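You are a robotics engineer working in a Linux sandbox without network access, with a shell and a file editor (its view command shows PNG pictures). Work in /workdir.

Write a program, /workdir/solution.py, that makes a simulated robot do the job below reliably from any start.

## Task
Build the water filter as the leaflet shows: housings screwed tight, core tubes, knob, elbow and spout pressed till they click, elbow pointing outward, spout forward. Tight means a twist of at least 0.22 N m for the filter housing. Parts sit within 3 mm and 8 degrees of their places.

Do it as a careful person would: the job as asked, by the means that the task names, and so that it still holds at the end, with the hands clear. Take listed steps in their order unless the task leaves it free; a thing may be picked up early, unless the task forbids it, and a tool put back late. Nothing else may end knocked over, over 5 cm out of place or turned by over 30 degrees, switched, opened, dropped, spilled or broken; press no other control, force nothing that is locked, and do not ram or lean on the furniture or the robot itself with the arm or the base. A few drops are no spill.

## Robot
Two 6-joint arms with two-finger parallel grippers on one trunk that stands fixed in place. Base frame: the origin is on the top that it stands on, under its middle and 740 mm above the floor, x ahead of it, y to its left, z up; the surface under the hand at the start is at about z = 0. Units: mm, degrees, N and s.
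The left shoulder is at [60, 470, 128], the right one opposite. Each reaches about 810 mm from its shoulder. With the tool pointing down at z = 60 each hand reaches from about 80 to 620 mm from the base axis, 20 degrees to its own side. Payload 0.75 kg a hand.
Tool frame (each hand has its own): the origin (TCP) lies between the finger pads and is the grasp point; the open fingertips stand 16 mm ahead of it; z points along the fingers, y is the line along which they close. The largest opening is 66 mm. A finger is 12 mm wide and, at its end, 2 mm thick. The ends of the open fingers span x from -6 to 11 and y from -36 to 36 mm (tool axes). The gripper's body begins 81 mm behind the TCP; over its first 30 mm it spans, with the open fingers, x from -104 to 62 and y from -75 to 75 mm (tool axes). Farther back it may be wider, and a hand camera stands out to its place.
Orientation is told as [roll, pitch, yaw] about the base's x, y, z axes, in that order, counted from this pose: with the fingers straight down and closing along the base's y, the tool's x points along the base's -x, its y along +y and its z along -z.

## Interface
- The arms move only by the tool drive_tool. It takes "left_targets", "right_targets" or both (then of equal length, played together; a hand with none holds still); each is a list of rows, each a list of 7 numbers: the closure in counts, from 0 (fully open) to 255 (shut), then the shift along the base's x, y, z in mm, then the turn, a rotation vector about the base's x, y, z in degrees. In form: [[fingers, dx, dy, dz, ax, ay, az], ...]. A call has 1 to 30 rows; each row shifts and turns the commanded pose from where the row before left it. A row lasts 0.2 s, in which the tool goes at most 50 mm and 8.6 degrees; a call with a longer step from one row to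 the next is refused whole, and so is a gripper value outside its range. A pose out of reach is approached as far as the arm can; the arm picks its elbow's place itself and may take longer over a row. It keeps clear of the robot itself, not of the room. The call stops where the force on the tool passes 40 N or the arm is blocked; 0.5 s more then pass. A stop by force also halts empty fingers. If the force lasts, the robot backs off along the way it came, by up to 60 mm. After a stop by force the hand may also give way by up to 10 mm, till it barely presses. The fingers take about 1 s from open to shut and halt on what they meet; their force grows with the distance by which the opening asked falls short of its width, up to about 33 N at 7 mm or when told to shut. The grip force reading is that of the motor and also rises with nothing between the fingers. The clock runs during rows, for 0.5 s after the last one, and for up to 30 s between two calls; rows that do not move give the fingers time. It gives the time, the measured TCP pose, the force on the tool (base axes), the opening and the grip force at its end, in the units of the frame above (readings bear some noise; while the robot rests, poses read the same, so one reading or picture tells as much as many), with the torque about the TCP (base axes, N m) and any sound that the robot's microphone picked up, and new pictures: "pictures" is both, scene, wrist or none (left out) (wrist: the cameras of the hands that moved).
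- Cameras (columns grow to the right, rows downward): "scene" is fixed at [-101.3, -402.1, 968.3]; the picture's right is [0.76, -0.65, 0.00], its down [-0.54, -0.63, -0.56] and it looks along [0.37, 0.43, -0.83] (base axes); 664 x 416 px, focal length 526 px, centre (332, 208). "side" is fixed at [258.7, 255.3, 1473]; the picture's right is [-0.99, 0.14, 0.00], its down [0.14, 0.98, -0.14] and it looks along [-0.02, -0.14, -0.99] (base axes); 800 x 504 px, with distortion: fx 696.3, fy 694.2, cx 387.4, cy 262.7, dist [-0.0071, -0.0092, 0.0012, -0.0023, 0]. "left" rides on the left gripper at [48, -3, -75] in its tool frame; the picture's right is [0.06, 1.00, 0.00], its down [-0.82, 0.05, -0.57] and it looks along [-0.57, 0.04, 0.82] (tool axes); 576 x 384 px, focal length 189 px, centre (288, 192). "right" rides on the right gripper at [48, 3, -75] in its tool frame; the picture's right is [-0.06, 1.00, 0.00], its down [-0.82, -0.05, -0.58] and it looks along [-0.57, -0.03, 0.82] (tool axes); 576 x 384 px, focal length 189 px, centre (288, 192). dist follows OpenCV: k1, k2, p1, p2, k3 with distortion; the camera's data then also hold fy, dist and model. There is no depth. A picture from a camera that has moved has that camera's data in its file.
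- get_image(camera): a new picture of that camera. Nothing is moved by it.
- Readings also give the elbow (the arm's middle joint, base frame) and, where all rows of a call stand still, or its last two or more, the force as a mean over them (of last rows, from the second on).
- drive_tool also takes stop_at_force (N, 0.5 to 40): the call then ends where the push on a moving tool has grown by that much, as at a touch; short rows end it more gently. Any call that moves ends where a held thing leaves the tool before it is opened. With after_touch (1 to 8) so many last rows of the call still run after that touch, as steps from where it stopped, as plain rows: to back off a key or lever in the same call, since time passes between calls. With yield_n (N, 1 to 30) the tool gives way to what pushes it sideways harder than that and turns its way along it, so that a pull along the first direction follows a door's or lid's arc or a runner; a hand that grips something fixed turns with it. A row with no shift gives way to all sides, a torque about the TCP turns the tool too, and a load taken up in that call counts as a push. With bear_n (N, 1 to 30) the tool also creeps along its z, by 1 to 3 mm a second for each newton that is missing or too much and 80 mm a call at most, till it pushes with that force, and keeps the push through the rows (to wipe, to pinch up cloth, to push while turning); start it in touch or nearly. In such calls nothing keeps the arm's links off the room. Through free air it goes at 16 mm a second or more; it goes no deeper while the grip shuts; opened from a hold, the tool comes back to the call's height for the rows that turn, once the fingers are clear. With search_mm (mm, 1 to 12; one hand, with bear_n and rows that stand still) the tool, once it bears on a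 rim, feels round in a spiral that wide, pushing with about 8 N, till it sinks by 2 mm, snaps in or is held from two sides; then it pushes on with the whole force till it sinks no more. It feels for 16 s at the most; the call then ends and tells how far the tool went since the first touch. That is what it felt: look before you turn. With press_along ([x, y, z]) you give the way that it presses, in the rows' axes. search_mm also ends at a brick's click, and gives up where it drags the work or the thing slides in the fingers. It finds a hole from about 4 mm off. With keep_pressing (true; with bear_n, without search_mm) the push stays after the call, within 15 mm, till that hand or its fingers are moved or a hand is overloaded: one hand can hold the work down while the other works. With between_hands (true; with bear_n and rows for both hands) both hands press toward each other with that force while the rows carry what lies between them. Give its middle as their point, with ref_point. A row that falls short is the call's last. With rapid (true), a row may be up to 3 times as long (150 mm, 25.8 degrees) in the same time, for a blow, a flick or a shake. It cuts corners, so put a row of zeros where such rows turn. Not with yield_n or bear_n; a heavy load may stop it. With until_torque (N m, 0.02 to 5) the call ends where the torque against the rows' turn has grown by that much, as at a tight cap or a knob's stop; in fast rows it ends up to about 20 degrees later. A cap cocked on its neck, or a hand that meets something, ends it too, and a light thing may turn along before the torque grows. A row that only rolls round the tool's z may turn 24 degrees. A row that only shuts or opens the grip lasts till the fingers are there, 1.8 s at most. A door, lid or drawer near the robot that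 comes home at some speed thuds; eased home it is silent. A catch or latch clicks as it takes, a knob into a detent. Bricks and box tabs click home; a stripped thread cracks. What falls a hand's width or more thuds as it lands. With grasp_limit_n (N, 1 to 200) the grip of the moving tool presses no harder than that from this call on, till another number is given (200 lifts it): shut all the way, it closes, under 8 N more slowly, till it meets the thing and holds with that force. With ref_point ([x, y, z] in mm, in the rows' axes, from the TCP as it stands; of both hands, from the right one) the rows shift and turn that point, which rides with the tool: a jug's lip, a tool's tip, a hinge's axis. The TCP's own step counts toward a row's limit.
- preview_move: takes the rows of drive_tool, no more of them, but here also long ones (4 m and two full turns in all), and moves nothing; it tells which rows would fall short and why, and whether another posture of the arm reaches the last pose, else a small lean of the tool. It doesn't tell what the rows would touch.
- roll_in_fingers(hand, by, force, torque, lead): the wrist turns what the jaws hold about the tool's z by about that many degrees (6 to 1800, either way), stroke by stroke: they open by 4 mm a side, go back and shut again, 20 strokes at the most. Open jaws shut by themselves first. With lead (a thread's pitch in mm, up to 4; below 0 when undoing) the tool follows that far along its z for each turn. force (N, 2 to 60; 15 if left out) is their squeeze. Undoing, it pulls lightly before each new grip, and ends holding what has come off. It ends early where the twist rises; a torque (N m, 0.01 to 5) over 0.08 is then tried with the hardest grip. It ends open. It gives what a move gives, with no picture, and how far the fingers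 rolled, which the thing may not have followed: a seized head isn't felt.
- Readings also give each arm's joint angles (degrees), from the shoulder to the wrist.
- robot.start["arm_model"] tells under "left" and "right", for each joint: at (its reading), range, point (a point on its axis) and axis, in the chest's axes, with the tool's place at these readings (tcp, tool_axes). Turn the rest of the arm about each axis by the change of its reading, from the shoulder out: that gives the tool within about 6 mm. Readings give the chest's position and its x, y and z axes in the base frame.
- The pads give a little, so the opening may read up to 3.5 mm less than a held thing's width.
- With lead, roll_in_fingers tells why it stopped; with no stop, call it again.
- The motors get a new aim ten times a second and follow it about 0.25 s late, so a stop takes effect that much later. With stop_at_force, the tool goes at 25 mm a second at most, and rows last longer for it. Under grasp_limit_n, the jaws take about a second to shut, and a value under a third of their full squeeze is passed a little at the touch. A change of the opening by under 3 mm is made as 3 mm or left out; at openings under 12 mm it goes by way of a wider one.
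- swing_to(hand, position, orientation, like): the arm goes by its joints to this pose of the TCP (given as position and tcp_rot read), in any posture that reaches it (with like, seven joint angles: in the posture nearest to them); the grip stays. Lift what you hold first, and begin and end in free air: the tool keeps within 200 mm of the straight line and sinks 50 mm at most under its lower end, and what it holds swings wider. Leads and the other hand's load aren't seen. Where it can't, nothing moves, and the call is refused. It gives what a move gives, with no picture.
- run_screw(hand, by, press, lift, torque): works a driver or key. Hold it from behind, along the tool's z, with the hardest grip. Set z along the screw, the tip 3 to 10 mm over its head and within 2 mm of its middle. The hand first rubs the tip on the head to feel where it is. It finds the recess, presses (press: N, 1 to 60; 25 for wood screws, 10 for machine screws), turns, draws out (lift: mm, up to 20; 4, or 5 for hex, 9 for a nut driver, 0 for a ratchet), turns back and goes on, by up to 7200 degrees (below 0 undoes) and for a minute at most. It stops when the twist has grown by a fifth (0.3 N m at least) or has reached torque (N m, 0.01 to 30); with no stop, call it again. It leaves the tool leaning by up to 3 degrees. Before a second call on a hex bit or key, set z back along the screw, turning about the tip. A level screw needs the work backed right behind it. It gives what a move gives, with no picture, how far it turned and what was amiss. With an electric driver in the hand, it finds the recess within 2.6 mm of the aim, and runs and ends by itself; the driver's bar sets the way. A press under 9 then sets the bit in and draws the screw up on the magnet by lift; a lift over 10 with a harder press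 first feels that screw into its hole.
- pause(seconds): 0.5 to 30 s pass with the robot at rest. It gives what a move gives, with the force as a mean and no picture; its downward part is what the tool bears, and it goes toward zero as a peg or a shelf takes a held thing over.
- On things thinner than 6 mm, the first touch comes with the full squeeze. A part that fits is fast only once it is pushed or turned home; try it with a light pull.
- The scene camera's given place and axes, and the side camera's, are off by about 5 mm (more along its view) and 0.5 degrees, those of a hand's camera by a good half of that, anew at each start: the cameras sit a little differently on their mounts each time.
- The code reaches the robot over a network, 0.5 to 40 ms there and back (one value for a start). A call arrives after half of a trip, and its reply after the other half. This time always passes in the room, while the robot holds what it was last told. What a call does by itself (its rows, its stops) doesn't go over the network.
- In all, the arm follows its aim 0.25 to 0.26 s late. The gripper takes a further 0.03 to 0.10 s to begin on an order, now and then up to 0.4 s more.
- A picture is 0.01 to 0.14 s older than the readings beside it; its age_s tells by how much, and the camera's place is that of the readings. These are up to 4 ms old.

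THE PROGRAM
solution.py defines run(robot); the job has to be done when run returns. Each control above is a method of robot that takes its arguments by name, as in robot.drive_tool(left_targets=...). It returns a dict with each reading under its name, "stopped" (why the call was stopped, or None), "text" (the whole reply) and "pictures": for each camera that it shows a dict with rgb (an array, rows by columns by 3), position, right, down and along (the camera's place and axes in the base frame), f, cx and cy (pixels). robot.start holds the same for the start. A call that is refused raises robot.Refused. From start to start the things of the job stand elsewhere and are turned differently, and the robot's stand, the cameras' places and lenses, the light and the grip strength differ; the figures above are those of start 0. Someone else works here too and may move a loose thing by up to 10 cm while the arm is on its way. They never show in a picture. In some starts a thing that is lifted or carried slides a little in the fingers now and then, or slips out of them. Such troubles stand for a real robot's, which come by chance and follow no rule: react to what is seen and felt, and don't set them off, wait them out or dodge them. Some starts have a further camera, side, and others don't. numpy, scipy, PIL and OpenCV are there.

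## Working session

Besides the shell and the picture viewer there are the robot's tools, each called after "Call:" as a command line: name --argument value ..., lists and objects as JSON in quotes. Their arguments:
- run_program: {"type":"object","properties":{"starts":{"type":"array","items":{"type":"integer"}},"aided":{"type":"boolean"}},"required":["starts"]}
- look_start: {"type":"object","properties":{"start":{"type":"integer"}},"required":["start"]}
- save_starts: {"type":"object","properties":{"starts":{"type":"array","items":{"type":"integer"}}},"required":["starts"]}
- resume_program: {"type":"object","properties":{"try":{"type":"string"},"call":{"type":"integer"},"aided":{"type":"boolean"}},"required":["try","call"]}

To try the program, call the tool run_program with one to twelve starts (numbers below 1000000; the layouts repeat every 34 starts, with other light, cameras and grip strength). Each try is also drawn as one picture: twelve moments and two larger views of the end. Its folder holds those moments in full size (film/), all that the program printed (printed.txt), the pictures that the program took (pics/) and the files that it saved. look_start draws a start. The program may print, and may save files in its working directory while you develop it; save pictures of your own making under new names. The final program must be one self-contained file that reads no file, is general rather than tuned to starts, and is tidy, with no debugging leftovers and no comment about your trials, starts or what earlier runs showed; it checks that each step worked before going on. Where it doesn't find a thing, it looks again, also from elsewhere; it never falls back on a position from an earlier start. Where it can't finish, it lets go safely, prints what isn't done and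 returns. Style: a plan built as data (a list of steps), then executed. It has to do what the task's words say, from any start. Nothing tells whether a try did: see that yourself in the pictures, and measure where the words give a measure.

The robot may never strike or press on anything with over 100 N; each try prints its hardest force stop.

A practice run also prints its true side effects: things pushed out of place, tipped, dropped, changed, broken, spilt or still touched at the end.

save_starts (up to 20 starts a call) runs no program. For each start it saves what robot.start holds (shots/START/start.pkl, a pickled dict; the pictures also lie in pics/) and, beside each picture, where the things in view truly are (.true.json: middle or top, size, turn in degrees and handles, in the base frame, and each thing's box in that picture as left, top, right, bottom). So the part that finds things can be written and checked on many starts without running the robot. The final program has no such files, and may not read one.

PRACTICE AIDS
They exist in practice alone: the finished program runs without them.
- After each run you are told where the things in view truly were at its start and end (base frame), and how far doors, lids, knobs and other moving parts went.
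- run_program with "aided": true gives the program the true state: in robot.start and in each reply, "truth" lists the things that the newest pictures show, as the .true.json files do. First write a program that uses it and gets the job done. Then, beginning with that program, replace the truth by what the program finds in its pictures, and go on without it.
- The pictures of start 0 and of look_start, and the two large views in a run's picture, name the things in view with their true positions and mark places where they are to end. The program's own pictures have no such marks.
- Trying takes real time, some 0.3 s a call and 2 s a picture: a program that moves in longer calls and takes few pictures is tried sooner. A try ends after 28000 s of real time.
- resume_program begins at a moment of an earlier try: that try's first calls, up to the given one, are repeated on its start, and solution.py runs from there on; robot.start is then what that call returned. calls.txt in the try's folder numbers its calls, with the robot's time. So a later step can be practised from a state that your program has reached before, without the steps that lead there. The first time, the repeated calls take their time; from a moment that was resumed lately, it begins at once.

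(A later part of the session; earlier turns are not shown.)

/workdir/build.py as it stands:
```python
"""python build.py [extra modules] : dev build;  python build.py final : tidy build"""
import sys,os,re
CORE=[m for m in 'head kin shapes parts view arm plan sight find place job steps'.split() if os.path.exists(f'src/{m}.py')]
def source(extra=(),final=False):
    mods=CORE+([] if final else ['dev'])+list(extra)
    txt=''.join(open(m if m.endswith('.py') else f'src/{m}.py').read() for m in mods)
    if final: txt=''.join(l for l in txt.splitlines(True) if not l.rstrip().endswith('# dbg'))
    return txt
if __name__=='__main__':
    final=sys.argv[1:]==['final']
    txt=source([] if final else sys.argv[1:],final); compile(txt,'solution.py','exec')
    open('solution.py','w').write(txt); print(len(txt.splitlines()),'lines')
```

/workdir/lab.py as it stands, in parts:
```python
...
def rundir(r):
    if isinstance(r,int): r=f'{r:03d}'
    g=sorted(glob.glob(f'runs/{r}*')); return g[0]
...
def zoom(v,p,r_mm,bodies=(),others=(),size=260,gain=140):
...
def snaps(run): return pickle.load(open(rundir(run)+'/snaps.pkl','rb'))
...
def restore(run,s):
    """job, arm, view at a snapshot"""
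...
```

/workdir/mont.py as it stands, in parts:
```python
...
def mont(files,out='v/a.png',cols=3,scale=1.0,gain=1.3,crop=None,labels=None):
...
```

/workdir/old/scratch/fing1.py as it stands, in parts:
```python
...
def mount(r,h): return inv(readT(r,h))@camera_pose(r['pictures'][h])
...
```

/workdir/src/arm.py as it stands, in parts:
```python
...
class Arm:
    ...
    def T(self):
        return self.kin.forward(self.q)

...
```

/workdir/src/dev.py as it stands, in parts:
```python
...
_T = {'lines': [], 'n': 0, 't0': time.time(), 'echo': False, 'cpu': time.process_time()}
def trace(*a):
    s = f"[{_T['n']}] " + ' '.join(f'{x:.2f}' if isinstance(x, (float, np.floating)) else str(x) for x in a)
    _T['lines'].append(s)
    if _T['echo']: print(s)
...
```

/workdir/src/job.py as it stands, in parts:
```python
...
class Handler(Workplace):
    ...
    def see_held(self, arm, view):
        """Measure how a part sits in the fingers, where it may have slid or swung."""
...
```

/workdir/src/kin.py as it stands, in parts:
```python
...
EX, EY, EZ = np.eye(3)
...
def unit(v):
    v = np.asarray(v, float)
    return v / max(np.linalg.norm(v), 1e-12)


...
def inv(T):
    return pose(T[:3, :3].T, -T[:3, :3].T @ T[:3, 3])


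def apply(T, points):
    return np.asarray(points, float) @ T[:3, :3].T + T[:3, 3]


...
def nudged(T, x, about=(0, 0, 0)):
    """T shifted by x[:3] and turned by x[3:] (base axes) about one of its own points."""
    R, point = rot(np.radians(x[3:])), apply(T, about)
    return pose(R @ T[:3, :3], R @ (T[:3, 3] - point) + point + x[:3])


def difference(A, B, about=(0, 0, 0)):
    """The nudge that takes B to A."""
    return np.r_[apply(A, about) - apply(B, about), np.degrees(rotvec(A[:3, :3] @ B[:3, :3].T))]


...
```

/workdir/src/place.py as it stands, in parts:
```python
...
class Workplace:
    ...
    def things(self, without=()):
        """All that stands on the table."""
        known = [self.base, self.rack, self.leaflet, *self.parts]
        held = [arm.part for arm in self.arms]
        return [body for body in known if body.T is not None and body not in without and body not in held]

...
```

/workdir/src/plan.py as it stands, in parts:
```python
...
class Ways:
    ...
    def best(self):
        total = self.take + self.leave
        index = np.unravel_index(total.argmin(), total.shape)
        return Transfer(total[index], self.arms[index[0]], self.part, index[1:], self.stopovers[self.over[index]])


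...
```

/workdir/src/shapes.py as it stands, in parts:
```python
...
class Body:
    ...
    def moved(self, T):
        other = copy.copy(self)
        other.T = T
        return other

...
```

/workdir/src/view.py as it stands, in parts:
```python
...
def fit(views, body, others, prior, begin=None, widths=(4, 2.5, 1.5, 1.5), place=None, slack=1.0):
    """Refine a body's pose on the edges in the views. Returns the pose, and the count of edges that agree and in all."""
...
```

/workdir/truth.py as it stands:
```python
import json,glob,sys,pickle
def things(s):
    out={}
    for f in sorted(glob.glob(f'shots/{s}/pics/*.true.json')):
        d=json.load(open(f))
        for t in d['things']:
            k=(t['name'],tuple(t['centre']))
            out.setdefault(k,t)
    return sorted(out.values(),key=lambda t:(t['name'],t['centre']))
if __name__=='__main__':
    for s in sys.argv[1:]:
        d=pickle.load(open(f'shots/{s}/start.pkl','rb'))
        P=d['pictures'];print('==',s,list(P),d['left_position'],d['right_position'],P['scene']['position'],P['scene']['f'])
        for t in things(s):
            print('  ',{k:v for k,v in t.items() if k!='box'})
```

```bash
cd /workdir && cat src/view.py src/sight.py && cat src/shapes.py
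```

```text
# ---------------------------------------------------------------- pictures and edge fitting

def camera_pose(picture):
    axes = np.array([picture["right"], picture["down"], picture["along"]], float).T
    return pose(Rotation.from_matrix(axes).as_matrix(), picture["position"])


class View:
    """A picture without distortion, scaled so that the table is (1, 1, 1), with its camera's pose T."""

    def __init__(self, picture, T=None, white=(1.0, 1.0, 1.0)):
        self.f, self.middle = float(picture["f"]), np.array([picture["cx"], picture["cy"]], float) - 0.5
        self.T = camera_pose(picture) if T is None else T
        rgb = np.ascontiguousarray(picture["rgb"])
        if picture.get("dist") is not None:
            lens = np.array([[self.f, 0, self.middle[0]], [0, picture.get("fy", self.f), self.middle[1]], [0, 0, 1]])
            square = lens.copy()
            square[1, 1] = self.f
            rgb = cv2.undistort(rgb, lens, np.array(picture["dist"], float), None, square)
        self.white = np.array(white, np.float32)
        self.image = cv2.GaussianBlur(rgb.astype(np.float32), (0, 0), 0.6) / self.white
        self.usable = np.zeros(rgb.shape[:2], np.uint8)
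        self.usable[2:-2, 2:-2] = 1

    @property
    def eye(self):
        return self.T[:3, 3]

    def balance(self, white):
        self.image, self.white = self.image * (self.white / white).astype(np.float32), np.array(white, np.float32)

    def blurred(self, pixels):
        other = copy.copy(self)
        other.image = cv2.GaussianBlur(self.image, (0, 0), pixels)
        return other

    def textured(self):
        """The picture with a fourth channel, which is 1 where it is smooth and 0.7 where it is not."""
        grey = self.image.mean(-1)
        broad = cv2.GaussianBlur(grey, (0, 0), 2.5)
        detail = np.abs(cv2.GaussianBlur(grey, (0, 0), 0.7) - broad) / np.maximum(broad, 0.5)
        return np.dstack([self.image, 1 - np.minimum(6 * cv2.GaussianBlur(detail, (0, 0), 1.5), 0.3)])

    def pixels(self, local):
        return self.middle + self.f * local[..., :2] / np.maximum(local[..., 2:], 1.0)

    def project(self, points):
        return self.pixels((np.asarray(points, float) - self.eye) @ self.T[:3, :3])

    def rays(self, pixels):
        d = np.c_[(pixels - self.middle) / self.f, np.ones(len(pixels))] @ self.T[:3, :3].T
        return d / np.linalg.norm(d, axis=1, keepdims=True)

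    def on_plane(self, pixels, z):
        d = self.rays(np.atleast_2d(np.asarray(pixels, float)))
        return self.eye + d * ((z - self.eye[2]) / np.minimum(d[:, 2:], -1e-3))

    def sees(self, pixels):
        h, w = self.usable.shape
        u, v = np.rint(np.clip(pixels[..., 0], 0, w - 1)), np.rint(np.clip(pixels[..., 1], 0, h - 1))
        return self.usable[v.astype(int), u.astype(int)] > 0

    def colours(self, pixels):
        flat = np.clip(pixels.reshape(-1, 2), -5, 5000).astype(np.float32)
        grid = np.zeros((-(-max(len(flat), 1) // 1024) * 1024, 2), np.float32)
        grid[:len(flat)] = flat
        out = cv2.remap(self.image, grid.reshape(-1, 1024, 2), None, cv2.INTER_LINEAR, borderMode=cv2.BORDER_REPLICATE)
        return out.reshape(-1, 3)[:len(flat)].reshape(*pixels.shape[:-1], 3)


def peaks(profiles, shifts, preference=1.0):
    """Place and height of the best peak of each column; the rows are half a pixel apart."""
    inner = profiles[1:-1]
    worth = np.minimum(inner, 2.0) * ((inner >= profiles[:-2]) & (inner > profiles[2:])) * preference
    row, column = worth.argmax(0) + 1, np.arange(profiles.shape[1])
    a, b, c = (profiles[row + k, column] for k in (-1, 0, 1))
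    return shifts[row] + 0.25 * np.clip((a - c) / np.minimum(a - 2 * b + c, -1e-6), -1, 1), b * (worth.max(0) > 0)


class Edges:
    """The edges of one body that a view should show, with the change of colour expected across each."""

    def __init__(self, view, body, others=(), spacing=2.5, stride=1.0):
        self.view, self.body, self.stride = view, body, stride
        points, ways, owner = body.outline(view.eye, spacing / view.f)
        world = apply(body.T, points)
        pixels = view.project(world)
        along = view.project(world + 0.2 * ways @ body.T[:3, :3].T) - pixels
        keep = view.sees(pixels) & ((world - view.eye) @ view.T[:3, 2] > 15) & (np.abs(along).sum(1) > 1e-4)
        points, owner, world, pixels, along = points[keep], owner[keep], world[keep], pixels[keep], along[keep]
        normal = np.c_[-along[:, 1], along[:, 0]] / np.linalg.norm(along, axis=1, keepdims=True)
        n, scene = len(points), [body, *others]
        offsets = np.array([-0.1, 0.1, -1.3, 1.3])[:, None, None]
        depth, colour, who = cast(scene, view.eye, view.rays((pixels + offsets * normal).reshape(-1, 2)))
        depth, colour, who = depth.reshape(4, n), np.minimum(colour, 255 / view.white).reshape(4, n, 3), who.reshape(4, n)
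        far = np.linalg.norm(world - view.eye, axis=1)
        radius = np.array([getattr(s, "radius", 0.0) for s in body.solids])[owner]
        slack = 1.0 + 0.004 * far + 1.3 * np.sqrt(0.2 * radius * far / view.f)
        mine = ((np.abs(depth[:2] - far) < slack) & (who[:2] == 0)).any(0) & (depth[:2].min(0) > far - slack)
        fine, change = colour[1] - colour[0], colour[3] - colour[2]
        size = np.linalg.norm(change, axis=1)
        plain = (size > 0.17) & (np.sum(fine * change, axis=1) > 0.4 * size ** 2)
        rim = (who[0] != who[1]) | (np.abs(depth[0] - depth[1]) > 2 * slack + 2)
        shiny = np.array([is_shiny(solid) for solid in body.solids])[owner]
        vague = rim & (shiny | ((size < 0.4) & (np.ptp(change, axis=1) < 0.12) & (colour[2].min(1) > 0.6)))
        size[vague], change[vague] = 0.25, 0.25 / np.sqrt(3)
        normal[vague & (depth[1] < depth[0])] *= -1
        keep = mine & (vague | (plain & ~shiny)) & (rim | np.array([solid.creases for solid in body.solids])[owner])
        self.points, self.normal, self.owner, self.size = points[keep], normal[keep], owner[keep], size[keep]
        self.change, self.unknown = change[keep] / size[keep, None], vague[keep]
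        self.found, self.weight = pixels[keep], np.zeros(keep.sum())

    def __len__(self):
        return len(self.points)

    def strength(self, pixels):
        """How well the picture shows the expected step at these pixels (edges on the last axis but one)."""
        beyond = self.view.colours(pixels + self.stride * self.normal)
        step = beyond - self.view.colours(pixels - self.stride * self.normal)
        signed = np.sum(step * self.change, axis=-1)
        signed -= 0.5 * np.linalg.norm(step - signed[..., None] * self.change, axis=-1)
        if self.unknown.any():
            some = self.unknown
            outside = pixels[..., some, None, :] + self.normal[some, None] * (self.stride + np.array([[1.2], [2.6]]))
            rough = np.linalg.norm(self.view.colours(outside) - beyond[..., some, None, :], axis=-1).max(-1)
            signed[..., some] = np.linalg.norm(step[..., some, :], axis=-1) - 0.02 - rough
        return signed / (0.1 + 0.3 * self.size) * self.view.sees(pixels)

    def support(self, poses):
        """Share of the edges that the picture shows, for each of several poses of the body."""
        if not len(self):
            return np.zeros(len(poses))
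        poses = inv(self.view.T) @ np.asarray(poses)
        local = self.points @ poses[:, :3, :3].transpose(0, 2, 1) + poses[:, None, :3, 3]
        return np.clip(self.strength(self.view.pixels(local)), -0.3, 1).mean(1)

    def match(self, T, width):
        """Look across each edge for its place in the picture, with the body at T."""
        if not len(self):
            return
        pixels = self.view.project(apply(T, self.points))
        shifts = np.arange(-width - 0.5, width + 0.75, 0.5)
        profile = self.strength(pixels + shifts[:, None, None] * self.normal)
        shift, height = peaks(profile, shifts, np.exp(-0.5 * (shifts[1:-1, None] / width) ** 2))
        self.found, self.weight = pixels + shift[:, None] * self.normal, np.clip((height - 0.15) / 0.6, 0, 1)

    def misses(self, T, camera=None):
        """Pixel distance of each matched edge from the model's, with the body at T."""
        relative = inv(self.view.T if camera is None else camera) @ T
        return np.sum((self.view.pixels(apply(relative, self.points)) - self.found) * self.normal, axis=1)

    def agreement(self, T, slack):
        return float(np.sum(np.minimum(2 * self.weight, 1) * (np.abs(self.misses(T)) < slack)))


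def solve(misses, weights, x, prior, scale, rounds=3):
    """Robust Gauss-Newton: make misses(x) small, with x known to within prior of zero."""
    x, known = np.array(x, float), np.diag(1.0 / np.asarray(prior, float) ** 2)
    steps = np.diag(np.minimum(np.asarray(prior, float), 1.0) * 1e-3)
    r = misses(x)
    J = np.array([(misses(x + s) - r) / s.sum() for s in steps]).T
    for _ in range(rounds):
        w = weights / (1 + (r / scale) ** 2) ** 2
        information = (J.T * w) @ J + known
        change = -np.linalg.solve(information, J.T @ (w * r) + known @ x)
        x, r = x + change, r + J @ change
    return x, information


def fit(views, body, others, prior, begin=None, widths=(4, 2.5, 1.5, 1.5), place=None, slack=1.0):
    """Refine a body's pose on the edges in the views. Returns the pose, and the count of edges that agree and in all."""
    place = place or (lambda x: nudged(body.T, x, body.centre))
    x = np.zeros(len(prior)) if begin is None else begin
    for turn_index, width in enumerate(widths):
        if turn_index != len(widths) - 1:
            sets = [e for e in (Edges(v, body.moved(place(x)), others) for v in views) if len(e)]
        if not sets:
            return body.T, 0.0, 0
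        for edges in sets:
            edges.match(place(x), width)
        x, _ = solve(lambda y: np.concatenate([e.misses(place(y)) for e in sets]),
                     np.concatenate([e.weight for e in sets]), x, prior, 0.6 * width, 4)
    return place(x), sum(e.agreement(place(x), slack) for e in sets), sum(len(e) for e in sets)


# ---------------------------------------------------------------- the cameras

FINGER_OUTLINE = np.array([(21.1, 29.8, -48), (8.3, 0.5, 16.8), (-1.4, 0, 15.3), (-27.2, 7.1, -56)])


def finger_outline(width, side):
    """Corners of one finger's silhouette, in the tool frame."""
    return (FINGER_OUTLINE + (0, width / 2, 0)) * (1, side, 1)


def table_colour(views):
    """The usual colour of the work top in some views of one camera."""
    x, y = np.meshgrid(np.arange(60, 480, 12.0), np.arange(-400, 400, 12.0))
    points, samples = np.c_[x.ravel(), y.ravel(), 0 * x.ravel()], []
    for view in views:
        pixels = view.project(points)
        samples.append(view.colours(pixels[view.sees(pixels)]) * view.white)
    samples = np.vstack(samples)
    plain = (samples.min(1) > 0.6 * samples.max(1)) & (samples.mean(1) > 40)
    return np.percentile(samples[plain], 45, axis=0) if plain.sum() > 20 else views[0].white


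def hide_fingers(view, tool, width):
    for side in (1, -1):
        corners = view.project(apply(tool, finger_outline(width, side)))
        border = view.middle[0] + 400 * side
        polygon = np.vstack([(border, corners[0, 1] - 25), corners, (corners[3, 0], 500), (border, 500)]).astype(np.int32)
        cv2.fillPoly(view.usable, [polygon], 0)
        cv2.polylines(view.usable, [polygon], True, 0, 5)


def hide_bodies(view, bodies):
    h, w = view.usable.shape
    u, v = np.meshgrid(np.arange(4, w, 8.0), np.arange(4, h, 8.0))
    covered = (cast(bodies, view.eye, view.rays(np.c_[u.ravel(), v.ravel()]))[2] >= 0).reshape(u.shape).astype(np.uint8)
    view.usable[cv2.resize(cv2.dilate(covered, np.ones((3, 3))), (w, h), interpolation=cv2.INTER_NEAREST) > 0] = 0


def fit_mount(views, mount, width):
    """A hand camera's true pose in its tool frame, from the outline of the fingers. Returns it and how sure it is."""
    view = copy.copy(views[0])
    view.image, view.T = np.median([v.image for v in views], axis=0), mount
    points, ways = [], []
    for side in (1, -1):
        corners = finger_outline(width, side)
        for a, b, shares in zip(corners, corners[1:], ((0.15, 0.93, 16), (0.25, 0.75, 4), (0.06, 0.9, 16))):
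            points.append(a + np.linspace(*shares)[:, None] * (b - a))
            ways += [side * unit(b - a)] * shares[2]
    points, x = np.vstack(points), np.zeros(6)
    for reach in (16, 10, 5, 3, 2):
        view.T = nudged(mount, x)
        pixels = view.project(points)
        along = view.project(points + 0.2 * np.array(ways)) - pixels
        normal = np.c_[-along[:, 1], along[:, 0]] / np.linalg.norm(along, axis=1, keepdims=True)
        shifts = np.arange(-reach, reach + 0.1, 0.5)
        grey = {d: view.colours(pixels + (shifts[:, None, None] + d) * normal).mean(-1) for d in (-2, -1, 1, 2)}
        shift, height = peaks((grey[1] - grey[-1]) * (grey[-2] < 0.45 * grey[2]), shifts)
        found = pixels + shift[:, None] * normal
        x, information = solve(lambda y: np.sum((view.pixels(apply(inv(nudged(mount, y)), points)) - found) * normal, axis=1),
                               2.0 * (height > 0.12), x, (3, 3, 3, 0.3, 0.3, 0.3), 0.3 * reach)
    trace("mount", x, np.mean(height > 0.12))  # dbg
    return nudged(mount, x)


def locate(view, body, others, reach):
    """A body's pose as one hand camera sees it, when the camera's aim may be off by reach pixels."""
    coarse = view.blurred(1.2)
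    edges, shifts = Edges(coarse, body, others, 5, stride=2), np.arange(-reach, reach + 1, 3) / view.f
    turns = Rotation.from_rotvec([(a, b, roll) for a in shifts for b in shifts for roll in np.radians((-6, -3, 0, 3, 6))]).as_matrix()
    poses = view.T @ np.array([pose(R) for R in turns]) @ inv(view.T) @ body.T
    best = body.moved(poses[edges.support(poses).argmax()])
    return fit([view], best, others, (20, 20, 20, 8, 8, 8), widths=(6, 4, 3, 2, 1.5, 1.5))


def calibrate(arms, base, sightings):
    """Fit the joints' offsets and the base's place to sightings of it: (arm, joint readings, base's pose in the camera)."""
    def place(x):
        return nudged(base.T, np.array([x[0], x[1], 0, 0, 0, x[2]]))

    def misses(x):
        offsets = dict(zip(arms, x[3:].reshape(-1, 6)))
        return np.concatenate([difference(arm.kin.forward(q + offsets[arm]) @ arm.mount @ seen, place(x), (0, 0, BASE_TOP))
                               / (1, 1, 1, 0.35, 0.35, 0.3) for arm, q, seen in sightings])

    x = np.r_[0, 0, 0, np.concatenate([arm.offset for arm in arms])]
    for scale in (30, 8, 3, 3):
        x, _ = solve(misses, 1.0, x, [12, 12, 3] + [2, 0.8, 0.8, 4, 2.5, 4] * len(arms), scale)
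    for arm, offset in zip(arms, x[3:].reshape(-1, 6)):
        arm.offset = offset
    trace("calibrated", len(sightings), x, misses(x).reshape(-1, 6).std(0))  # dbg
    return place(x)


# ---------------------------------------------------------------- solids and bodies

class Tube:
    """A cylinder along its frame's z, hollow if bore > 0. Colours are relative to the table's.
    Pictures are searched for its edges if it has edges, and for more than its outline if it has creases."""

    def __init__(self, radius, z0, z1, colour, bore=0.0, frame=np.eye(4), inside=None, side=None, edges=True, creases=True):
        self.radius, self.z0, self.z1, self.bore, self.frame = radius, z0, z1, bore, frame
        self.edges, self.creases = edges, creases
        self.colour = np.array(colour, float)
        self.side = self.colour if side is None else np.array(side, float)
        self.inside = 0.3 * self.colour if inside is None else np.array(inside, float)
        self.centre = apply(frame, (0, 0, (z0 + z1) / 2))
        self.reach = np.hypot(radius, (z1 - z0) / 2)
        self.back = inv(frame)

    def cast(self, o, d):
        """Distance, colour and normal where each ray first meets the solid."""
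        n = len(d)
        best, colour, normal = np.full(n, np.inf), np.zeros((n, 3)), np.zeros((n, 3))
        a = d[:, 0] ** 2 + d[:, 1] ** 2 + 1e-12
        b = o[0] * d[:, 0] + o[1] * d[:, 1]
        for r, way, tint in ((self.radius, -1, self.side), (self.bore, 1, self.inside)):
            if r > 0:
                root = b * b - a * (o[0] ** 2 + o[1] ** 2 - r * r)
                t = (-b + way * np.sqrt(np.maximum(root, 0))) / a
                z = o[2] + t * d[:, 2]
                hit = (root > 0) & (t > 0) & (z >= self.z0) & (z <= self.z1) & (t < best)
                best[hit], colour[hit] = t[hit], tint
                normal[hit, :2] = -way * (o[:2] + t[hit, None] * d[hit, :2]) / r
        if not self.z0 <= o[2] <= self.z1:
            z, up = (self.z1, 1) if o[2] > self.z1 else (self.z0, -1)
            t = (z - o[2]) / np.where(np.abs(d[:, 2]) < 1e-9, 1e-9, d[:, 2])
            r = np.hypot(o[0] + t * d[:, 0], o[1] + t * d[:, 1])
            hit = (t > 0) & (r <= self.radius) & (r >= self.bore) & (t < best)
            best[hit], colour[hit], normal[hit] = t[hit], self.colour, (0, 0, up)
        return best, colour, normal

    def outline(self, eye, step):
        """Points on the solid's possible edges as seen from eye, with the edges' directions."""
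        points, ways = [], []
        for r in (self.radius, self.bore):
            if r > 0:
                a = np.linspace(0, 2 * np.pi, int(np.clip(2 * np.pi * r / step, 10, 90)), endpoint=False)
                for z in (self.z0, self.z1):
                    points.append(np.c_[r * np.cos(a), r * np.sin(a), np.full(len(a), z)])
                    ways.append(np.c_[-np.sin(a), np.cos(a), 0 * a])
        far, count = np.hypot(eye[0], eye[1]), int(np.clip((self.z1 - self.z0) / step, 0, 50))
        if far > self.radius and count:
            z = self.z0 + (np.arange(count) + 0.5) / count * (self.z1 - self.z0)
            for way in (-1, 1):
                a = np.arctan2(eye[1], eye[0]) + way * np.arccos(self.radius / far)
                points.append(np.c_[np.full(count, self.radius * np.cos(a)), np.full(count, self.radius * np.sin(a)), z])
                ways.append(np.tile(EZ, (count, 1)))
        return np.vstack(points), np.vstack(ways)

    def gap(self, p):
        """Distance of points from the solid; below zero inside. Only a thin ring counts as hollow."""
        r = np.hypot(p[:, 0], p[:, 1])
        across = np.maximum(r - self.radius, self.bore - r) if self.bore > 4 * (self.z1 - self.z0) else r - self.radius
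        out = np.c_[across, np.maximum(self.z0 - p[:, 2], p[:, 2] - self.z1)]
        return np.linalg.norm(np.maximum(out, 0), axis=1) + np.minimum(out.max(1), 0)


class Box:
    """A block between two corners of its frame."""

    def __init__(self, low, high, colour, frame=np.eye(4), edges=True):
        self.low, self.high, self.colour = np.array(low, float), np.array(high, float), np.array(colour, float)
        self.frame, self.back, self.edges, self.creases = frame, inv(frame), edges, True
        self.centre = apply(frame, (self.low + self.high) / 2)
        self.reach = np.linalg.norm(self.high - self.low) / 2

    def cast(self, o, d):
        d = np.where(np.abs(d) < 1e-9, 1e-9, d)
        a, b = (self.low - o) / d, (self.high - o) / d
        near = np.minimum(a, b)
        t, face = near.max(1), near.argmax(1)
        t = np.where((t > 0) & (t <= np.maximum(a, b).min(1)), t, np.inf)
        return t, np.tile(self.colour, (len(d), 1)), -np.eye(3)[face] * np.sign(d)

    def outline(self, eye, step):
        points, ways = [], []
        for axis in range(3):
            count = int(min((self.high[axis] - self.low[axis]) / step, 60))
            for first in (self.low, self.high):
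                for second in (self.low, self.high):
                    p = np.tile(first, (count, 1))
                    p[:, axis - 1] = second[axis - 1]
                    p[:, axis] = np.linspace(self.low[axis], self.high[axis], 2 * count + 1)[1::2]
                    points.append(p)
                    ways.append(np.tile(np.eye(3)[axis], (count, 1)))
        return np.vstack(points), np.vstack(ways)

    def gap(self, p):
        out = np.maximum(self.low - p, p - self.high)
        return np.linalg.norm(np.maximum(out, 0), axis=1) + np.minimum(out.max(1), 0)


def rod(a, b, radius, colour):
    """A solid cylinder from a to b."""
    z = unit(np.subtract(b, a))
    x = unit(np.cross(EY if abs(z[1]) < 0.9 else EX, z))
    return Tube(radius, 0, np.linalg.norm(np.subtract(b, a)), colour, frame=pose(np.c_[x, np.cross(z, x), z], a))


class Body:
    """A rigid thing made of solids, with its pose T in the robot's base frame."""

    def __init__(self, name, solids, T=None):
        self.name, self.solids, self.T = name, solids, T
        self.centre = np.mean([s.centre for s in solids], axis=0)
        self.reach = max(np.linalg.norm(s.centre - self.centre) + s.reach for s in solids)

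    def moved(self, T):
        other = copy.copy(self)
        other.T = T
        return other

    def outline(self, eye, step):
        """Edge points and directions in the body's frame, and the solid that each belongs to."""
        eye = apply(inv(self.T), eye)
        points, ways, owner = [], [], []
        for index, solid in enumerate(self.solids):
            if solid.edges:
                near = apply(solid.back, eye)
                p, w = solid.outline(near, step * max(np.linalg.norm(eye - solid.centre), 40))
                points.append(apply(solid.frame, p))
                ways.append(w @ solid.frame[:3, :3].T)
                owner.append(np.full(len(p), index))
        return np.vstack(points), np.vstack(ways), np.concatenate(owner)

    def gap(self, points, within=1e4):
        """Distance of points from the body; it is exact only where it is less than within."""
        local, least = apply(inv(self.T), points), np.full(len(points), 1e4)
        for solid in self.solids:
            away = local - solid.centre
            near = np.flatnonzero(np.einsum("ij,ij->i", away, away) < (solid.reach + within) ** 2)
            if len(near):
                least[near] = np.minimum(least[near], solid.gap(apply(solid.back, local[near])))
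        return least


def cast(bodies, eye, rays):
    """Distance, shaded colour and index of the body that each ray meets first; -1 is the table."""
    depth = np.where(rays[:, 2] < -1e-3, eye[2] / np.maximum(-rays[:, 2], 1e-3), 1e5)
    colour, who = np.ones((len(rays), 3)), np.full(len(rays), -1)

    def grazing(centre, reach, among):
        to = centre - eye
        along = rays[among] @ to
        return among[(to @ to - along ** 2 < reach ** 2) & (along > -reach)]

    for index, body in enumerate(bodies):
        near = grazing(apply(body.T, body.centre), body.reach, np.arange(len(rays)))
        for solid in body.solids if len(near) else ():
            some = grazing(apply(body.T, solid.centre), solid.reach, near)
            if len(some):
                F = body.T @ solid.frame
                t, tint, normal = solid.cast((eye - F[:3, 3]) @ F[:3, :3], rays[some] @ F[:3, :3])
                hit = np.isfinite(t) & ((t < depth[some]) | (who[some] < 0))
                some = some[hit]
                depth[some], who[some] = t[hit], index
                colour[some] = tint[hit] * (0.64 + 0.36 * np.clip(normal[hit] @ F[2, :3], -0.4, 1))[:, None]
    return depth, colour, who
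```

```bash
cd /workdir && cat > t42.py <<'E'
"""knob: held zoom with the firm pose (as carried before the fit)"""
exec(open('lab.py').read())
ims=[];lab=[]
for a in sys.argv[1:]:
    run,c=a.split('/');
    for s in snaps(run):
        if s['n']==int(c) and s['tag']=='held':
            j,arm,v=restore(run,s);p=arm.part;b=p.moved(arm.T@arm.carried)
            ims+=[zoom(v,apply(b.T,(0,0,p.centre[2]*1.3)),p.reach*1.25,[],j.things(),size=300,gain=260),zoom(v,apply(b.T,(0,0,p.centre[2]*1.3)),p.reach*1.25,[b],j.things(),size=300,gain=200)];lab+=[a[4:],''];break
mont(ims,labels=lab,cols=4,scale=1,gain=1)
E
python t42.py 019_start27/627 019_start9/616 019_start4/612 019_start3/668 019_start18/645 019_start11/649
```

```text
(no output)
```

View /workdir/v/a.png

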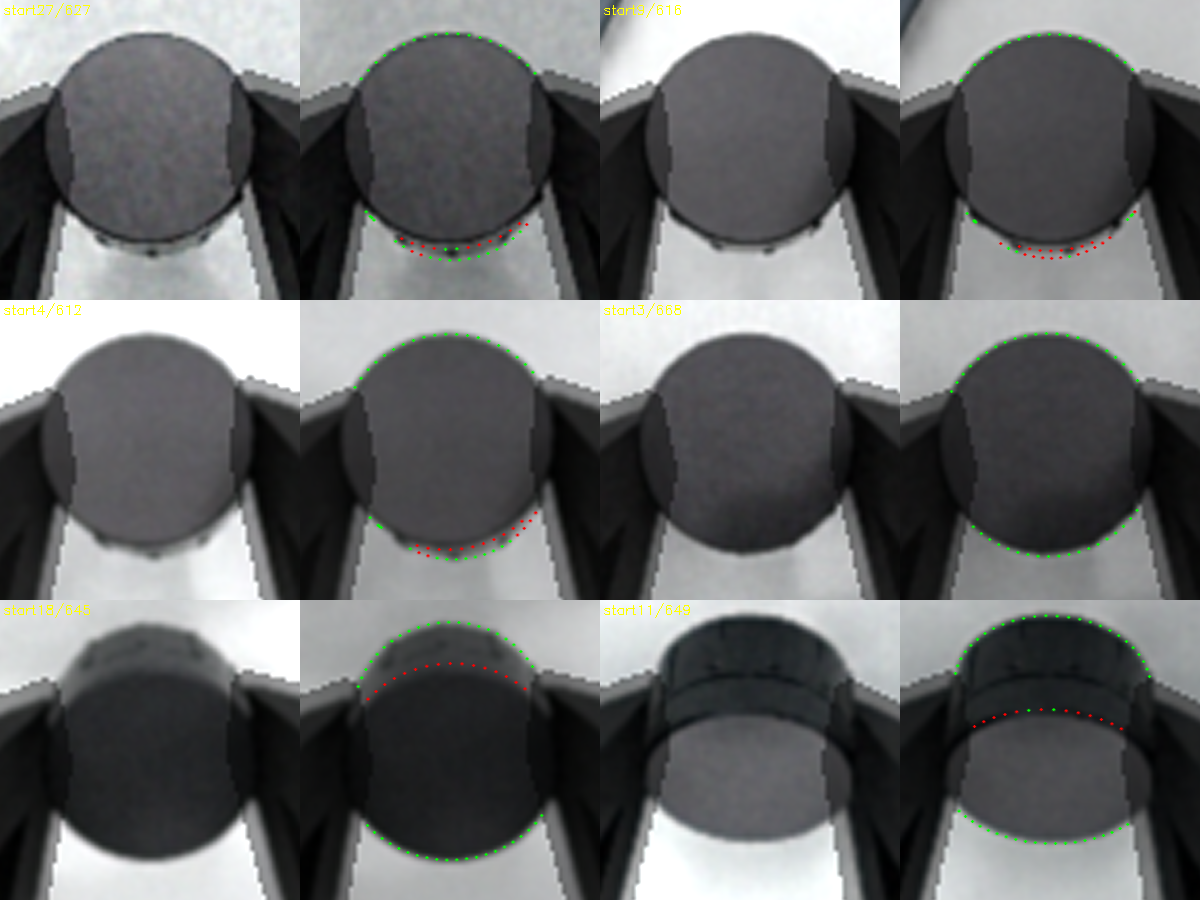

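```bash
cd /workdir && for s in 0 23 27 9 18 33 3 1 4 5 8 11; do echo "== $s: $(grep -c 'held ' runs/019_start$s/trace.txt)"; grep SLID runs/019_start$s/trace.txt | sed -E 's/  +/ /g; s/\[ /[/g' | cut -c1-150; done
```

```text
== 0: 61
[81] held ring 4.00 SLID 0.51 [-0.01 0.14 0.62 1.42 -0.02 0.06] 0.66 [-0.07 0.5 3.49 -1.29 0.17 0.18]
[450] held housing 54.80 SLID 0.41 [-0.15 -0.53 -0.44 -0.1 0.28 -0.18] 0.58 [0.26 -0.44 3.26 -0.07 -0.3 -0.13]
[680] held strainer 14.00 SLID 0.30 [-0.1 -0.19 -0.06 0.01 0.01 0. ] 0.43 [-0.1 -0.23 2.81 0.08 -6.19 0. ]
[805] held spout 33.60 SLID 0.47 [1.26 -0.41 -0.29 -0.08 -0.1 0.04] 0.70 [2.62 -0.5 2.47 -0.06 1.55 0.03]
== 23: 59
[113] held ring 4.30 SLID 0.40 [0.34 0.05 0.21 1.63 0.12 1.28] 0.59 [0.98 -0.05 1.76 2.23 -7.25 -0.19]
[542] held housing 54.90 SLID 0.36 [-0. 0.31 -0.49 0.12 0.27 0.22] 0.51 [0.45 0.52 2.91 0.21 -0.24 0.37]
[758] held knob 24.90 SLID 0.53 [0.04 -0.02 -0.15 -0.02 0.07 0. ] 0.74 [-0.05 0.03 -0.41 0.03 3.34 -0.01]
== 27: 50
[627] held knob 24.90 SLID 0.54 [0.06 -0.02 0.37 0.02 0.15 0.02] 0.70 [-0.92 -0.06 3.23 0.02 -4.41 0.01]
[666] held knob 24.90 SLID 0.26 [0.9 0.58 0.06 0. -0.04 0. ] 0.39 [1.29 0.27 -0.86 0.02 -6.07 0.02]
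[713] held knob 24.10 SLID 0.33 [-0.7 -0.46 -0.97 0.03 -0.08 0.03] 0.55 [-4.47 -0.47 6.24 0.02 -23.39 0.04]
== 9: 62
[616] held knob 24.80 SLID 0.46 [-0.02 -0.19 0.62 -0.01 0.07 -0.01] 0.63 [-1.14 -0.08 3.74 -0.02 -2.77 -0.01]
[635] held knob 24.60 SLID 0.32 [0.26 -0.23 -0.13 0.01 -0.04 0.01] 0.46 [3.14 -0.05 -2.96 0.02 -5.41 0.02]
== 18: 55
[63] held ring 4.30 SLID 0.37 [0.17 0.5 0.19 1.11 -0.17 0.5 ] 0.55 [-0.27 0.06 1.17 1.35 -5.66 -0.14]
[645] held knob 24.90 SLID 0.55 [-0.33 -0.03 0.3 0. -0.04 0. ] 0.69 [-1.48 0.04 1.11 -0.02 10.61 0. ]
[756] held spout 8.70 SLID 0.38 [-1.52 0.7 0.49 0.04 -0. -0.07] 0.64 [2.03 -0.01 -5.57 0.4 8.12 -0.82]
[786] held spout 33.00 SLID 0.20 [-0.49 -0.1 0.36 -0.53 0.33 0.3 ] 0.39 [-6.79 -0.05 0.06 0.32 25.45 -0.28]
[790] held spout 33.00 SLID 0.35 [-0.13 -0.02 0.5 -0.08 0.4 0.12] 0.52 [-1.32 -0.26 -1.3 -0.1 11.29 0.17]
== 33: 70
[90] held ring 4.00 SLID 0.41 [0.41 0.02 0.2 0.28 -0.08 1.32] 0.54 [1.11 -0.07 0.77 1.8 -6.06 -0.03]
[209] held tube 8.90 SLID 0.14 [0.05 -0.36 0.02 0.2 0.04 -0.04] 0.32 [7.45 -0.03 -5.94 0.14 -11.34 -0.01]
[460] held housing 55.10 SLID 0.28 [-0.81 0.82 1.67 -0.02 0.57 0.03] 0.43 [4.4 0.26 -4.83 0.38 1.66 -0.65]
[710] held housing 54.50 SLID 0.33 [0.97 0.29 -0.57 -0.01 -0.13 -0.02] 0.45 [-4.15 -0.04 5.69 -0.06 -2.03 -0.11]
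[915] held spout 33.70 SLID 0.43 [0.15 0.01 -0.08 -0.11 0.12 0.07] 0.56 [3.69 0.01 -2.12 -0. 7.01 0. ]
== 3: 70
[518] held housing 55.00 SLID 0.29 [-0.55 0.05 -0.63 -0.02 0.37 -0.04] 0.44 [-0.85 0.07 2.96 -0.04 -1.67 -0.07]
[626] held strainer 14.10 SLID 0.40 [-0.32 0.21 0.2 -0.02 -0.03 0. ] 0.52 [-1.47 0.37 2.97 -0.02 0.21 0. ]
[812] held spout 33.60 SLID 0.39 [-1.68 -0.43 0.25 -0.58 -0.11 0.46] 0.54 [-2.56 -0.35 -5.03 -0.03 -4.59 0.02]
[833] held spout 31.40 SLID 0.46 [0.35 0.07 0.77 -0.33 0.35 0.22] 0.63 [-8.21 -0.12 -5.89 -0.42 22.13 0.41]
== 1: 50
[537] held strainer 14.10 SLID 0.37 [-0.42 0.03 0.17 -0. -0.05 0. ] 0.51 [-1.41 0.3 2.95 -0.05 -0.58 0.01]
[575] held knob 24.90 SLID 0.44 [-0.13 0.01 1.03 0.02 0.17 0.01] 0.66 [-0.57 0.02 2.52 -0.05 2.72 -0.04]
== 4: 53
[67] held ring 4.30 SLID 0.46 [-0.19 -0.47 0.11 -0.48 0.01 -0.56] 0.60 [-0.33 -0.49 0.61 0.54 -5.55 -0.05]
[614] held knob 24.90 SLID 0.44 [-0.3 -0.12 0.47 0.01 0.01 0.01] 0.63 [-1.18 -0.27 3.01 0.08 -2.25 0.07]
[625] held knob 24.80 SLID 0.18 [-1.31 0. -0.32 -0. 0.02 -0. ] 0.53 [5.9 -0.2 -4.31 -0.02 -15.05 -0.03]
== 5: 56
[371] held housing 54.20 SLID 0.43 [-0.04 -0.03 0.12 0.17 -0.27 0.29] 0.61 [0.22 0.23 4. 0.36 -0.9 0.66]
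[469] held housing 54.90 SLID 0.44 [0.81 -0.41 -0.87 -0.12 0.16 -0.21] 0.57 [1.11 -0.08 3.09 0.05 -0.53 0.09]
== 8: 53
[49] held ring 4.40 SLID 0.39 [0.04 0.43 0.27 0.67 -0.26 -0.02] 0.52 [-0.44 0.11 1.09 0.82 -4.62 -0.39]
[564] held strainer 14.00 SLID 0.32 [0.23 0.27 0.08 -0.01 -0.01 0. ] 0.44 [-1.24 0.47 4.02 -0.07 0.26 0.01]
== 11: 55
[599] held strainer 14.10 SLID 0.29 [-1.09 -0.04 -0.17 0. -0.01 -0. ] 0.46 [-1.69 -0.24 3.62 0.09 -4.54 0. ]
[649] held knob 24.70 SLID 0.57 [-0.05 0.09 0.34 -0.01 0.32 0. ] 0.75 [-0.05 0.1 0.06 -0.08 2.6 0.03]
```

```bash
cd /workdir && cat > t43.py <<'E'
"""t43.py kind 'solids expr' ... : first held fit after gripping: firm score, free fit along the line of sight"""
exec(open('lab.py').read())
name=sys.argv[1];S=[]
for run in sorted(os.path.basename(r) for r in glob.glob('runs/01[89]_*')):
    tr=open(rundir(run)+'/trace.txt').read().split('\n');grip={int(l[1:l.index(']')])+1 for l in tr if '] gripped' in l}
    for s in snaps(run):
        if s['tag']=='held' and s['parts'][s['held'][0]][0]==name and s['n'] in grip: S.append((run,s))
for expr in sys.argv[2:] or ['KINDS[name].solids']:
    print(expr);rows=[]
    for run,s in S:
        j,arm,v=restore(run,s);p=arm.part;p.solids=eval(expr);c=arm.carried.copy()
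        los=unit(apply(c,p.centre)-arm.mount[:3,3]);side=np.cross(EY,los);best=None
        for d in (-3,0,3):
            T,a,n=fit([v],p.moved(arm.T@c),j.things(),np.array([1.5,.7,4,.4,.6]),begin=np.array([0,0,d,0,0.]),widths=(3,2,1.5,1.5),place=lambda x:arm.T@nudged(c,np.r_[x[0]*side+x[1]*EY+x[2]*los,x[3],x[4],0],arm.pinch))
            e=difference(inv(arm.T)@T,c,arm.pinch)
            if best is None or a/(n+20)>best[0]: best=(a/(n+20),e[:3]@side,e[:3]@los,n)
        j.see_held(arm,v);l=_T['lines'][-1];tilt=np.degrees(np.arctan2(c[0,2],-c[2,2]))
        rows.append(best)
        if len(sys.argv)<=3: print(run,s['n'],int(tilt),np.array(best),' '.join(l.split()[4:]))
        rows[-1]+=('SLID' in l,)
    R=np.array(rows,float);print('  mean',R.mean(0),'std',R.std(0))
E
python t43.py knob; python t43.py knob "[Tube(13.1,0,15.4,BLACK,creases=False)]" "[Tube(12.7,0,15.4,BLACK,creases=False)]" "[Tube(12.5,0,15.4,BLACK,creases=False)]" "[Tube(12.9,0,15,BLACK,creases=False)]" "[Tube(12.7,0,15,BLACK,creases=False)]"  "[Tube(13,0,10,BLACK,creases=False),Tube(12.6,10,15.4,BLACK,creases=False)]"
```

```text
KINDS[name].solids
018_start13 695 -9 [ 0.68 -0.34  0.33 60.  ] 0.68 [-0.43 0.08 0.1 -0.06 -0.32 0.01] 0.68 [-0.49 0.09 0.2 -0.09 -0.77 0.02]
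018_start7 569 -9 [ 0.65  0.01  0.04 61.  ] 0.65 [-0.01 0.03 0.03 0. -0.02 -0. ] 0.65 [-0.02 0.03 0.04 0.02 0.01 -0. ]
019_start0 740 30 [ 0.66 -0.02  1.19 38.  ] 0.66 [-0.45 -0.1 0.78 -0. -0.02 -0. ] 0.65 [-0.68 -0.05 0.12 0.02 -7.75 0.01]
019_start1 575 39 [ 0.53  0.64  2.7  52.  ] SLID 0.44 [-0.13 0.01 1.03 0.02 0.17 0.01] 0.66 [-0.57 0.02 2.52 -0.05 2.72 -0.04]
019_start11 649 -20 [ 0.57  0.12  0.47 60.  ] SLID 0.57 [-0.05 0.09 0.34 -0.01 0.32 0. ] 0.75 [-0.05 0.1 0.06 -0.08 2.6 0.03]
019_start18 645 0 [ 0.55 -0.18  0.57 60.  ] SLID 0.55 [-0.33 -0.03 0.3 0. -0.04 0. ] 0.69 [-1.48 0.04 1.11 -0.02 10.61 0. ]
019_start18 661 -9 [ 0.68  0.68  0.82 67.  ] 0.68 [ 0.36 0.08 0.8 0. -0.08 -0. ] 0.68 [ 0.29 0.09 0.98 0.02 -0.27 -0. ]
019_start23 757 -10 [ 0.63 -0.2   0.02 63.  ] 0.63 [-0.19 -0.03 -0.06 0. -0.17 -0. ] 0.71 [ 0.56 -0.02 -0.35 -0.01 -8.12 0. ]
019_start27 627 39 [ 0.63  1.01  4.95 49.  ] SLID 0.54 [ 0.06 -0.02 0.37 0.02 0.15 0.02] 0.70 [-0.92 -0.06 3.23 0.02 -4.41 0.01]
019_start3 668 29 [ 0.67  0.15  0.75 40.  ] 0.67 [-0.11 -0.18 0.57 -0. -0.05 -0. ] 0.67 [-0.18 -0.19 0.67 -0.01 -0.46 -0. ]
019_start33 837 29 [ 0.66  0.08  1.05 39.  ] 0.66 [-0.3 -0.12 0.76 -0. -0.05 -0. ] 0.66 [-0.99 -0.19 1.96 0.01 -9.76 0.01]
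019_start4 612 39 [ 0.56  0.19  0.92 52.  ] 0.54 [-0.09 -0.19 0.47 0.03 0.06 0.02] 0.66 [-1.23 -0.38 3.77 0.07 -6.96 0.07]
019_start5 615 29 [ 0.65  0.2   0.84 37.  ] 0.65 [-0.12 -0.07 0.63 -0. -0.02 -0. ] 0.65 [-0.38 -0.08 0.77 0. -2.33 0. ]
019_start8 618 -19 [ 0.63  0.2   0.22 56.  ] 0.63 [ 0.12 0.11 0.18 -0. -0.29 0. ] 0.63 [ 0.72 0.07 -1.54 -0. 4.76 0. ]
019_start9 616 40 [ 0.64  0.89  3.99 53.  ] SLID 0.46 [-0.02 -0.19 0.62 -0.01 0.07 -0.01] 0.63 [-1.14 -0.08 3.74 -0.02 -2.77 -0.01]
  mean [ 0.63  0.23  1.26 52.47  0.33] std [0.05 0.39 1.41 9.58 0.47]
[Tube(13.1,0,15.4,BLACK,creases=False)]
  mean [ 0.67  0.14  0.81 42.4   0.13] std [0.03 0.28 0.59 3.56 0.34]
[Tube(12.7,0,15.4,BLACK,creases=False)]
  mean [ 0.67  0.16 -1.55 42.47  0.  ] std [0.03 0.27 0.63 3.61 0.  ]
[Tube(12.5,0,15.4,BLACK,creases=False)]
  mean [ 0.66  0.16 -2.73 42.47  0.13] std [0.04 0.27 0.69 3.76 0.34]
[Tube(12.9,0,15,BLACK,creases=False)]
  mean [ 0.67  0.11 -0.96 42.4   0.  ] std [0.03 0.33 0.77 3.61 0.  ]
[Tube(12.7,0,15,BLACK,creases=False)]
  mean [ 0.67  0.11 -2.17 42.4   0.  ] std [0.03 0.32 0.72 3.56 0.  ]
[Tube(13,0,10,BLACK,creases=False),Tube(12.6,10,15.4,BLACK,creases=False)]
  mean [ 0.68  0.13 -1.23 44.2   0.  ] std [0.02 0.38 0.87 3.12 0.  ]
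```

```bash
cd /workdir && python t43.py knob "[Tube(12.95,0,15.4,BLACK,creases=False)]" "[Tube(12.95,0,15.6,BLACK,creases=False)]" | grep -E "Tube|mean"; python t43.py strainer;  python t43.py strainer "[Tube(7.7,0,16,YELLOW,creases=False)]" "[Tube(7.6,0,16,YELLOW,creases=False)]" "[Tube(7.7,0,15.5,YELLOW,creases=False)]"; for k in valve disc elbow; do echo $k; python t43.py $k | tail -1; done
```

```text
[Tube(12.95,0,15.4,BLACK,creases=False)]
  mean [ 0.67  0.15 -0.06 42.33  0.07] std [0.02 0.28 0.64 3.5  0.25]
[Tube(12.95,0,15.6,BLACK,creases=False)]
  mean [ 0.67  0.17  0.24 42.33  0.07] std [0.03 0.26 0.56 3.53 0.25]
KINDS[name].solids
018_start13 624 -10 [ 0.37 -0.24  2.45 27.  ] 0.33 [-0.53 -0.12 0.15 0.01 -0.06 -0. ] 0.37 [-1.14 -0.3 2.02 0.06 -0.59 -0.01]
018_start13 641 -10 [ 0.53  0.29  2.13 24.  ] 0.48 [ 0. 0.27 0.25 -0.01 -0.04 0. ] 0.53 [ 2.96 0.22 -2.95 -0.07 -12.38 0.01]
018_start7 541 -10 [ 0.48 -0.07  1.05 25.  ] 0.48 [-0.23 0.13 0.15 -0.01 -0.04 0. ] 0.43 [-0.84 0.08 0.38 -0.02 4.09 0. ]
019_start0 680 0 [ 0.31 -0.18 -0.57 22.  ] SLID 0.30 [-0.1 -0.19 -0.06 0.01 0.01 0. ] 0.43 [-0.1 -0.23 2.81 0.08 -6.19 0. ]
019_start0 697 -10 [ 0.49 -0.    0.58 26.  ] 0.49 [-0.09 0.09 0.15 -0.01 -0.03 0. ] 0.46 [ 0.79 0.09 -0.4 0. -5.06 -0. ]
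019_start1 537 -10 [ 0.51 -0.03  3.13 25.  ] SLID 0.37 [-0.42 0.03 0.17 -0. -0.05 0. ] 0.51 [-1.41 0.3 2.95 -0.05 -0.58 0.01]
019_start11 599 0 [ 0.48 -0.36  5.84 19.  ] SLID 0.29 [-1.09 -0.04 -0.17 0. -0.01 -0. ] 0.46 [-1.69 -0.24 3.62 0.09 -4.54 0. ]
019_start11 615 -10 [ 0.45 -0.4   1.12 22.  ] 0.42 [-0.54 0.11 -0.02 -0. -0.02 0. ] 0.42 [-2.61 0.17 3.43 -0.02 5.41 0. ]
019_start18 608 -9 [ 0.35  0.07  2.48 23.  ] 0.33 [-0.24 0.05 0.02 0. -0.02 -0. ] 0.34 [-4.55 0.07 6.36 0. 21.87 -0. ]
019_start23 701 -11 [ 0.4   0.12  1.15 28.  ] 0.38 [-0.04 -0.08 0.06 0. -0.01 -0. ] 0.40 [-2.04 -0.04 4.11 -0.01 5.64 0. ]
019_start27 594 -10 [ 0.5  -0.52  0.9  24.  ] 0.50 [-0.64 0.13 -0.04 -0.01 -0.03 0. ] 0.43 [-1.14 0.2 1.32 -0.02 0.06 0. ]
019_start3 612 0 [ 0.44  0.11  0.88 22.  ] 0.44 [ 0. -0.3 0.12 0.01 -0.05 -0. ] 0.43 [-1.34 -0.34 3.15 0.09 1.88 -0. ]
019_start3 626 -10 [ 0.51  0.06  2.53 23.  ] SLID 0.40 [-0.32 0.21 0.2 -0.02 -0.03 0. ] 0.52 [-1.47 0.37 2.97 -0.02 0.21 0. ]
019_start33 798 30 [ 0.48  0.38  6.26 20.  ] 0.22 [-0.32 -0.09 -0.03 -0. 0. -0. ] 0.19 [-0.37 -0.07 4.32 -0. 24. -0. ]
019_start4 578 -10 [ 0.33 -0.2   0.91 28.  ] 0.33 [-0.31 0.04 0. 0. -0.01 -0. ] 0.42 [-1.93 0.24 5.49 -0.02 -1.12 0. ]
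019_start5 554 0 [ 0.31 -0.8  -0.58 22.  ] 0.32 [-0.74 -0.08 -0.13 0.01 -0. 0. ] 0.32 [-0.21 -0.03 2.71 0. -8.84 0. ]
019_start5 570 -10 [ 0.47 -0.39  0.28 23.  ] 0.47 [-0.41 -0.04 -0.01 0. -0.02 -0. ] 0.45 [-3.2 0.01 3.33 0.01 13.8 -0. ]
019_start8 550 0 [ 0.26 -0.45  0.29 22.  ] 0.26 [-0.47 -0.36 -0.07 0.02 -0.01 -0. ] 0.28 [-0.12 -0.57 3.83 0.12 -8.64 0.01]
019_start8 564 -10 [ 0.44  0.58  2.46 25.  ] SLID 0.32 [ 0.23 0.27 0.08 -0.01 -0.01 0. ] 0.44 [-1.24 0.47 4.02 -0.07 0.26 0.01]
019_start9 582 -10 [ 0.42  0.22  2.86 24.  ] 0.34 [-0.15 0.13 0.1 -0.01 -0.03 0. ] 0.42 [ 1.3 0.08 -0.29 -0.02 -8.61 0. ]
  mean [ 0.43 -0.09  1.81 23.7   0.25] std [0.08 0.33 1.77 2.35 0.43]
[Tube(7.7,0,16,YELLOW,creases=False)]
  mean [ 0.43 -0.01  1.23 23.75  0.15] std [0.07 0.33 1.65 2.53 0.36]
[Tube(7.6,0,16,YELLOW,creases=False)]
  mean [ 0.43  0.03  0.75 23.95  0.15] std [0.07 0.32 1.6  2.48 0.36]
[Tube(7.7,0,15.5,YELLOW,creases=False)]
  mean [ 0.43 -0.08  0.66 23.7   0.15] std [0.07 0.34 1.7  2.41 0.36]
valve
  mean [ 0.54 -0.07  0.18 23.61  0.  ] std [0.04 0.26 0.67 3.45 0.  ]
disc
  mean [  0.52  -0.05   0.58 137.62   0.  ] std [ 0.07  0.7   0.55 14.61  0.  ]
elbow
  mean [  0.39  -0.06  -0.09 198.87   0.  ] std [ 0.06  0.31  0.44 14.84  0.  ]
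```

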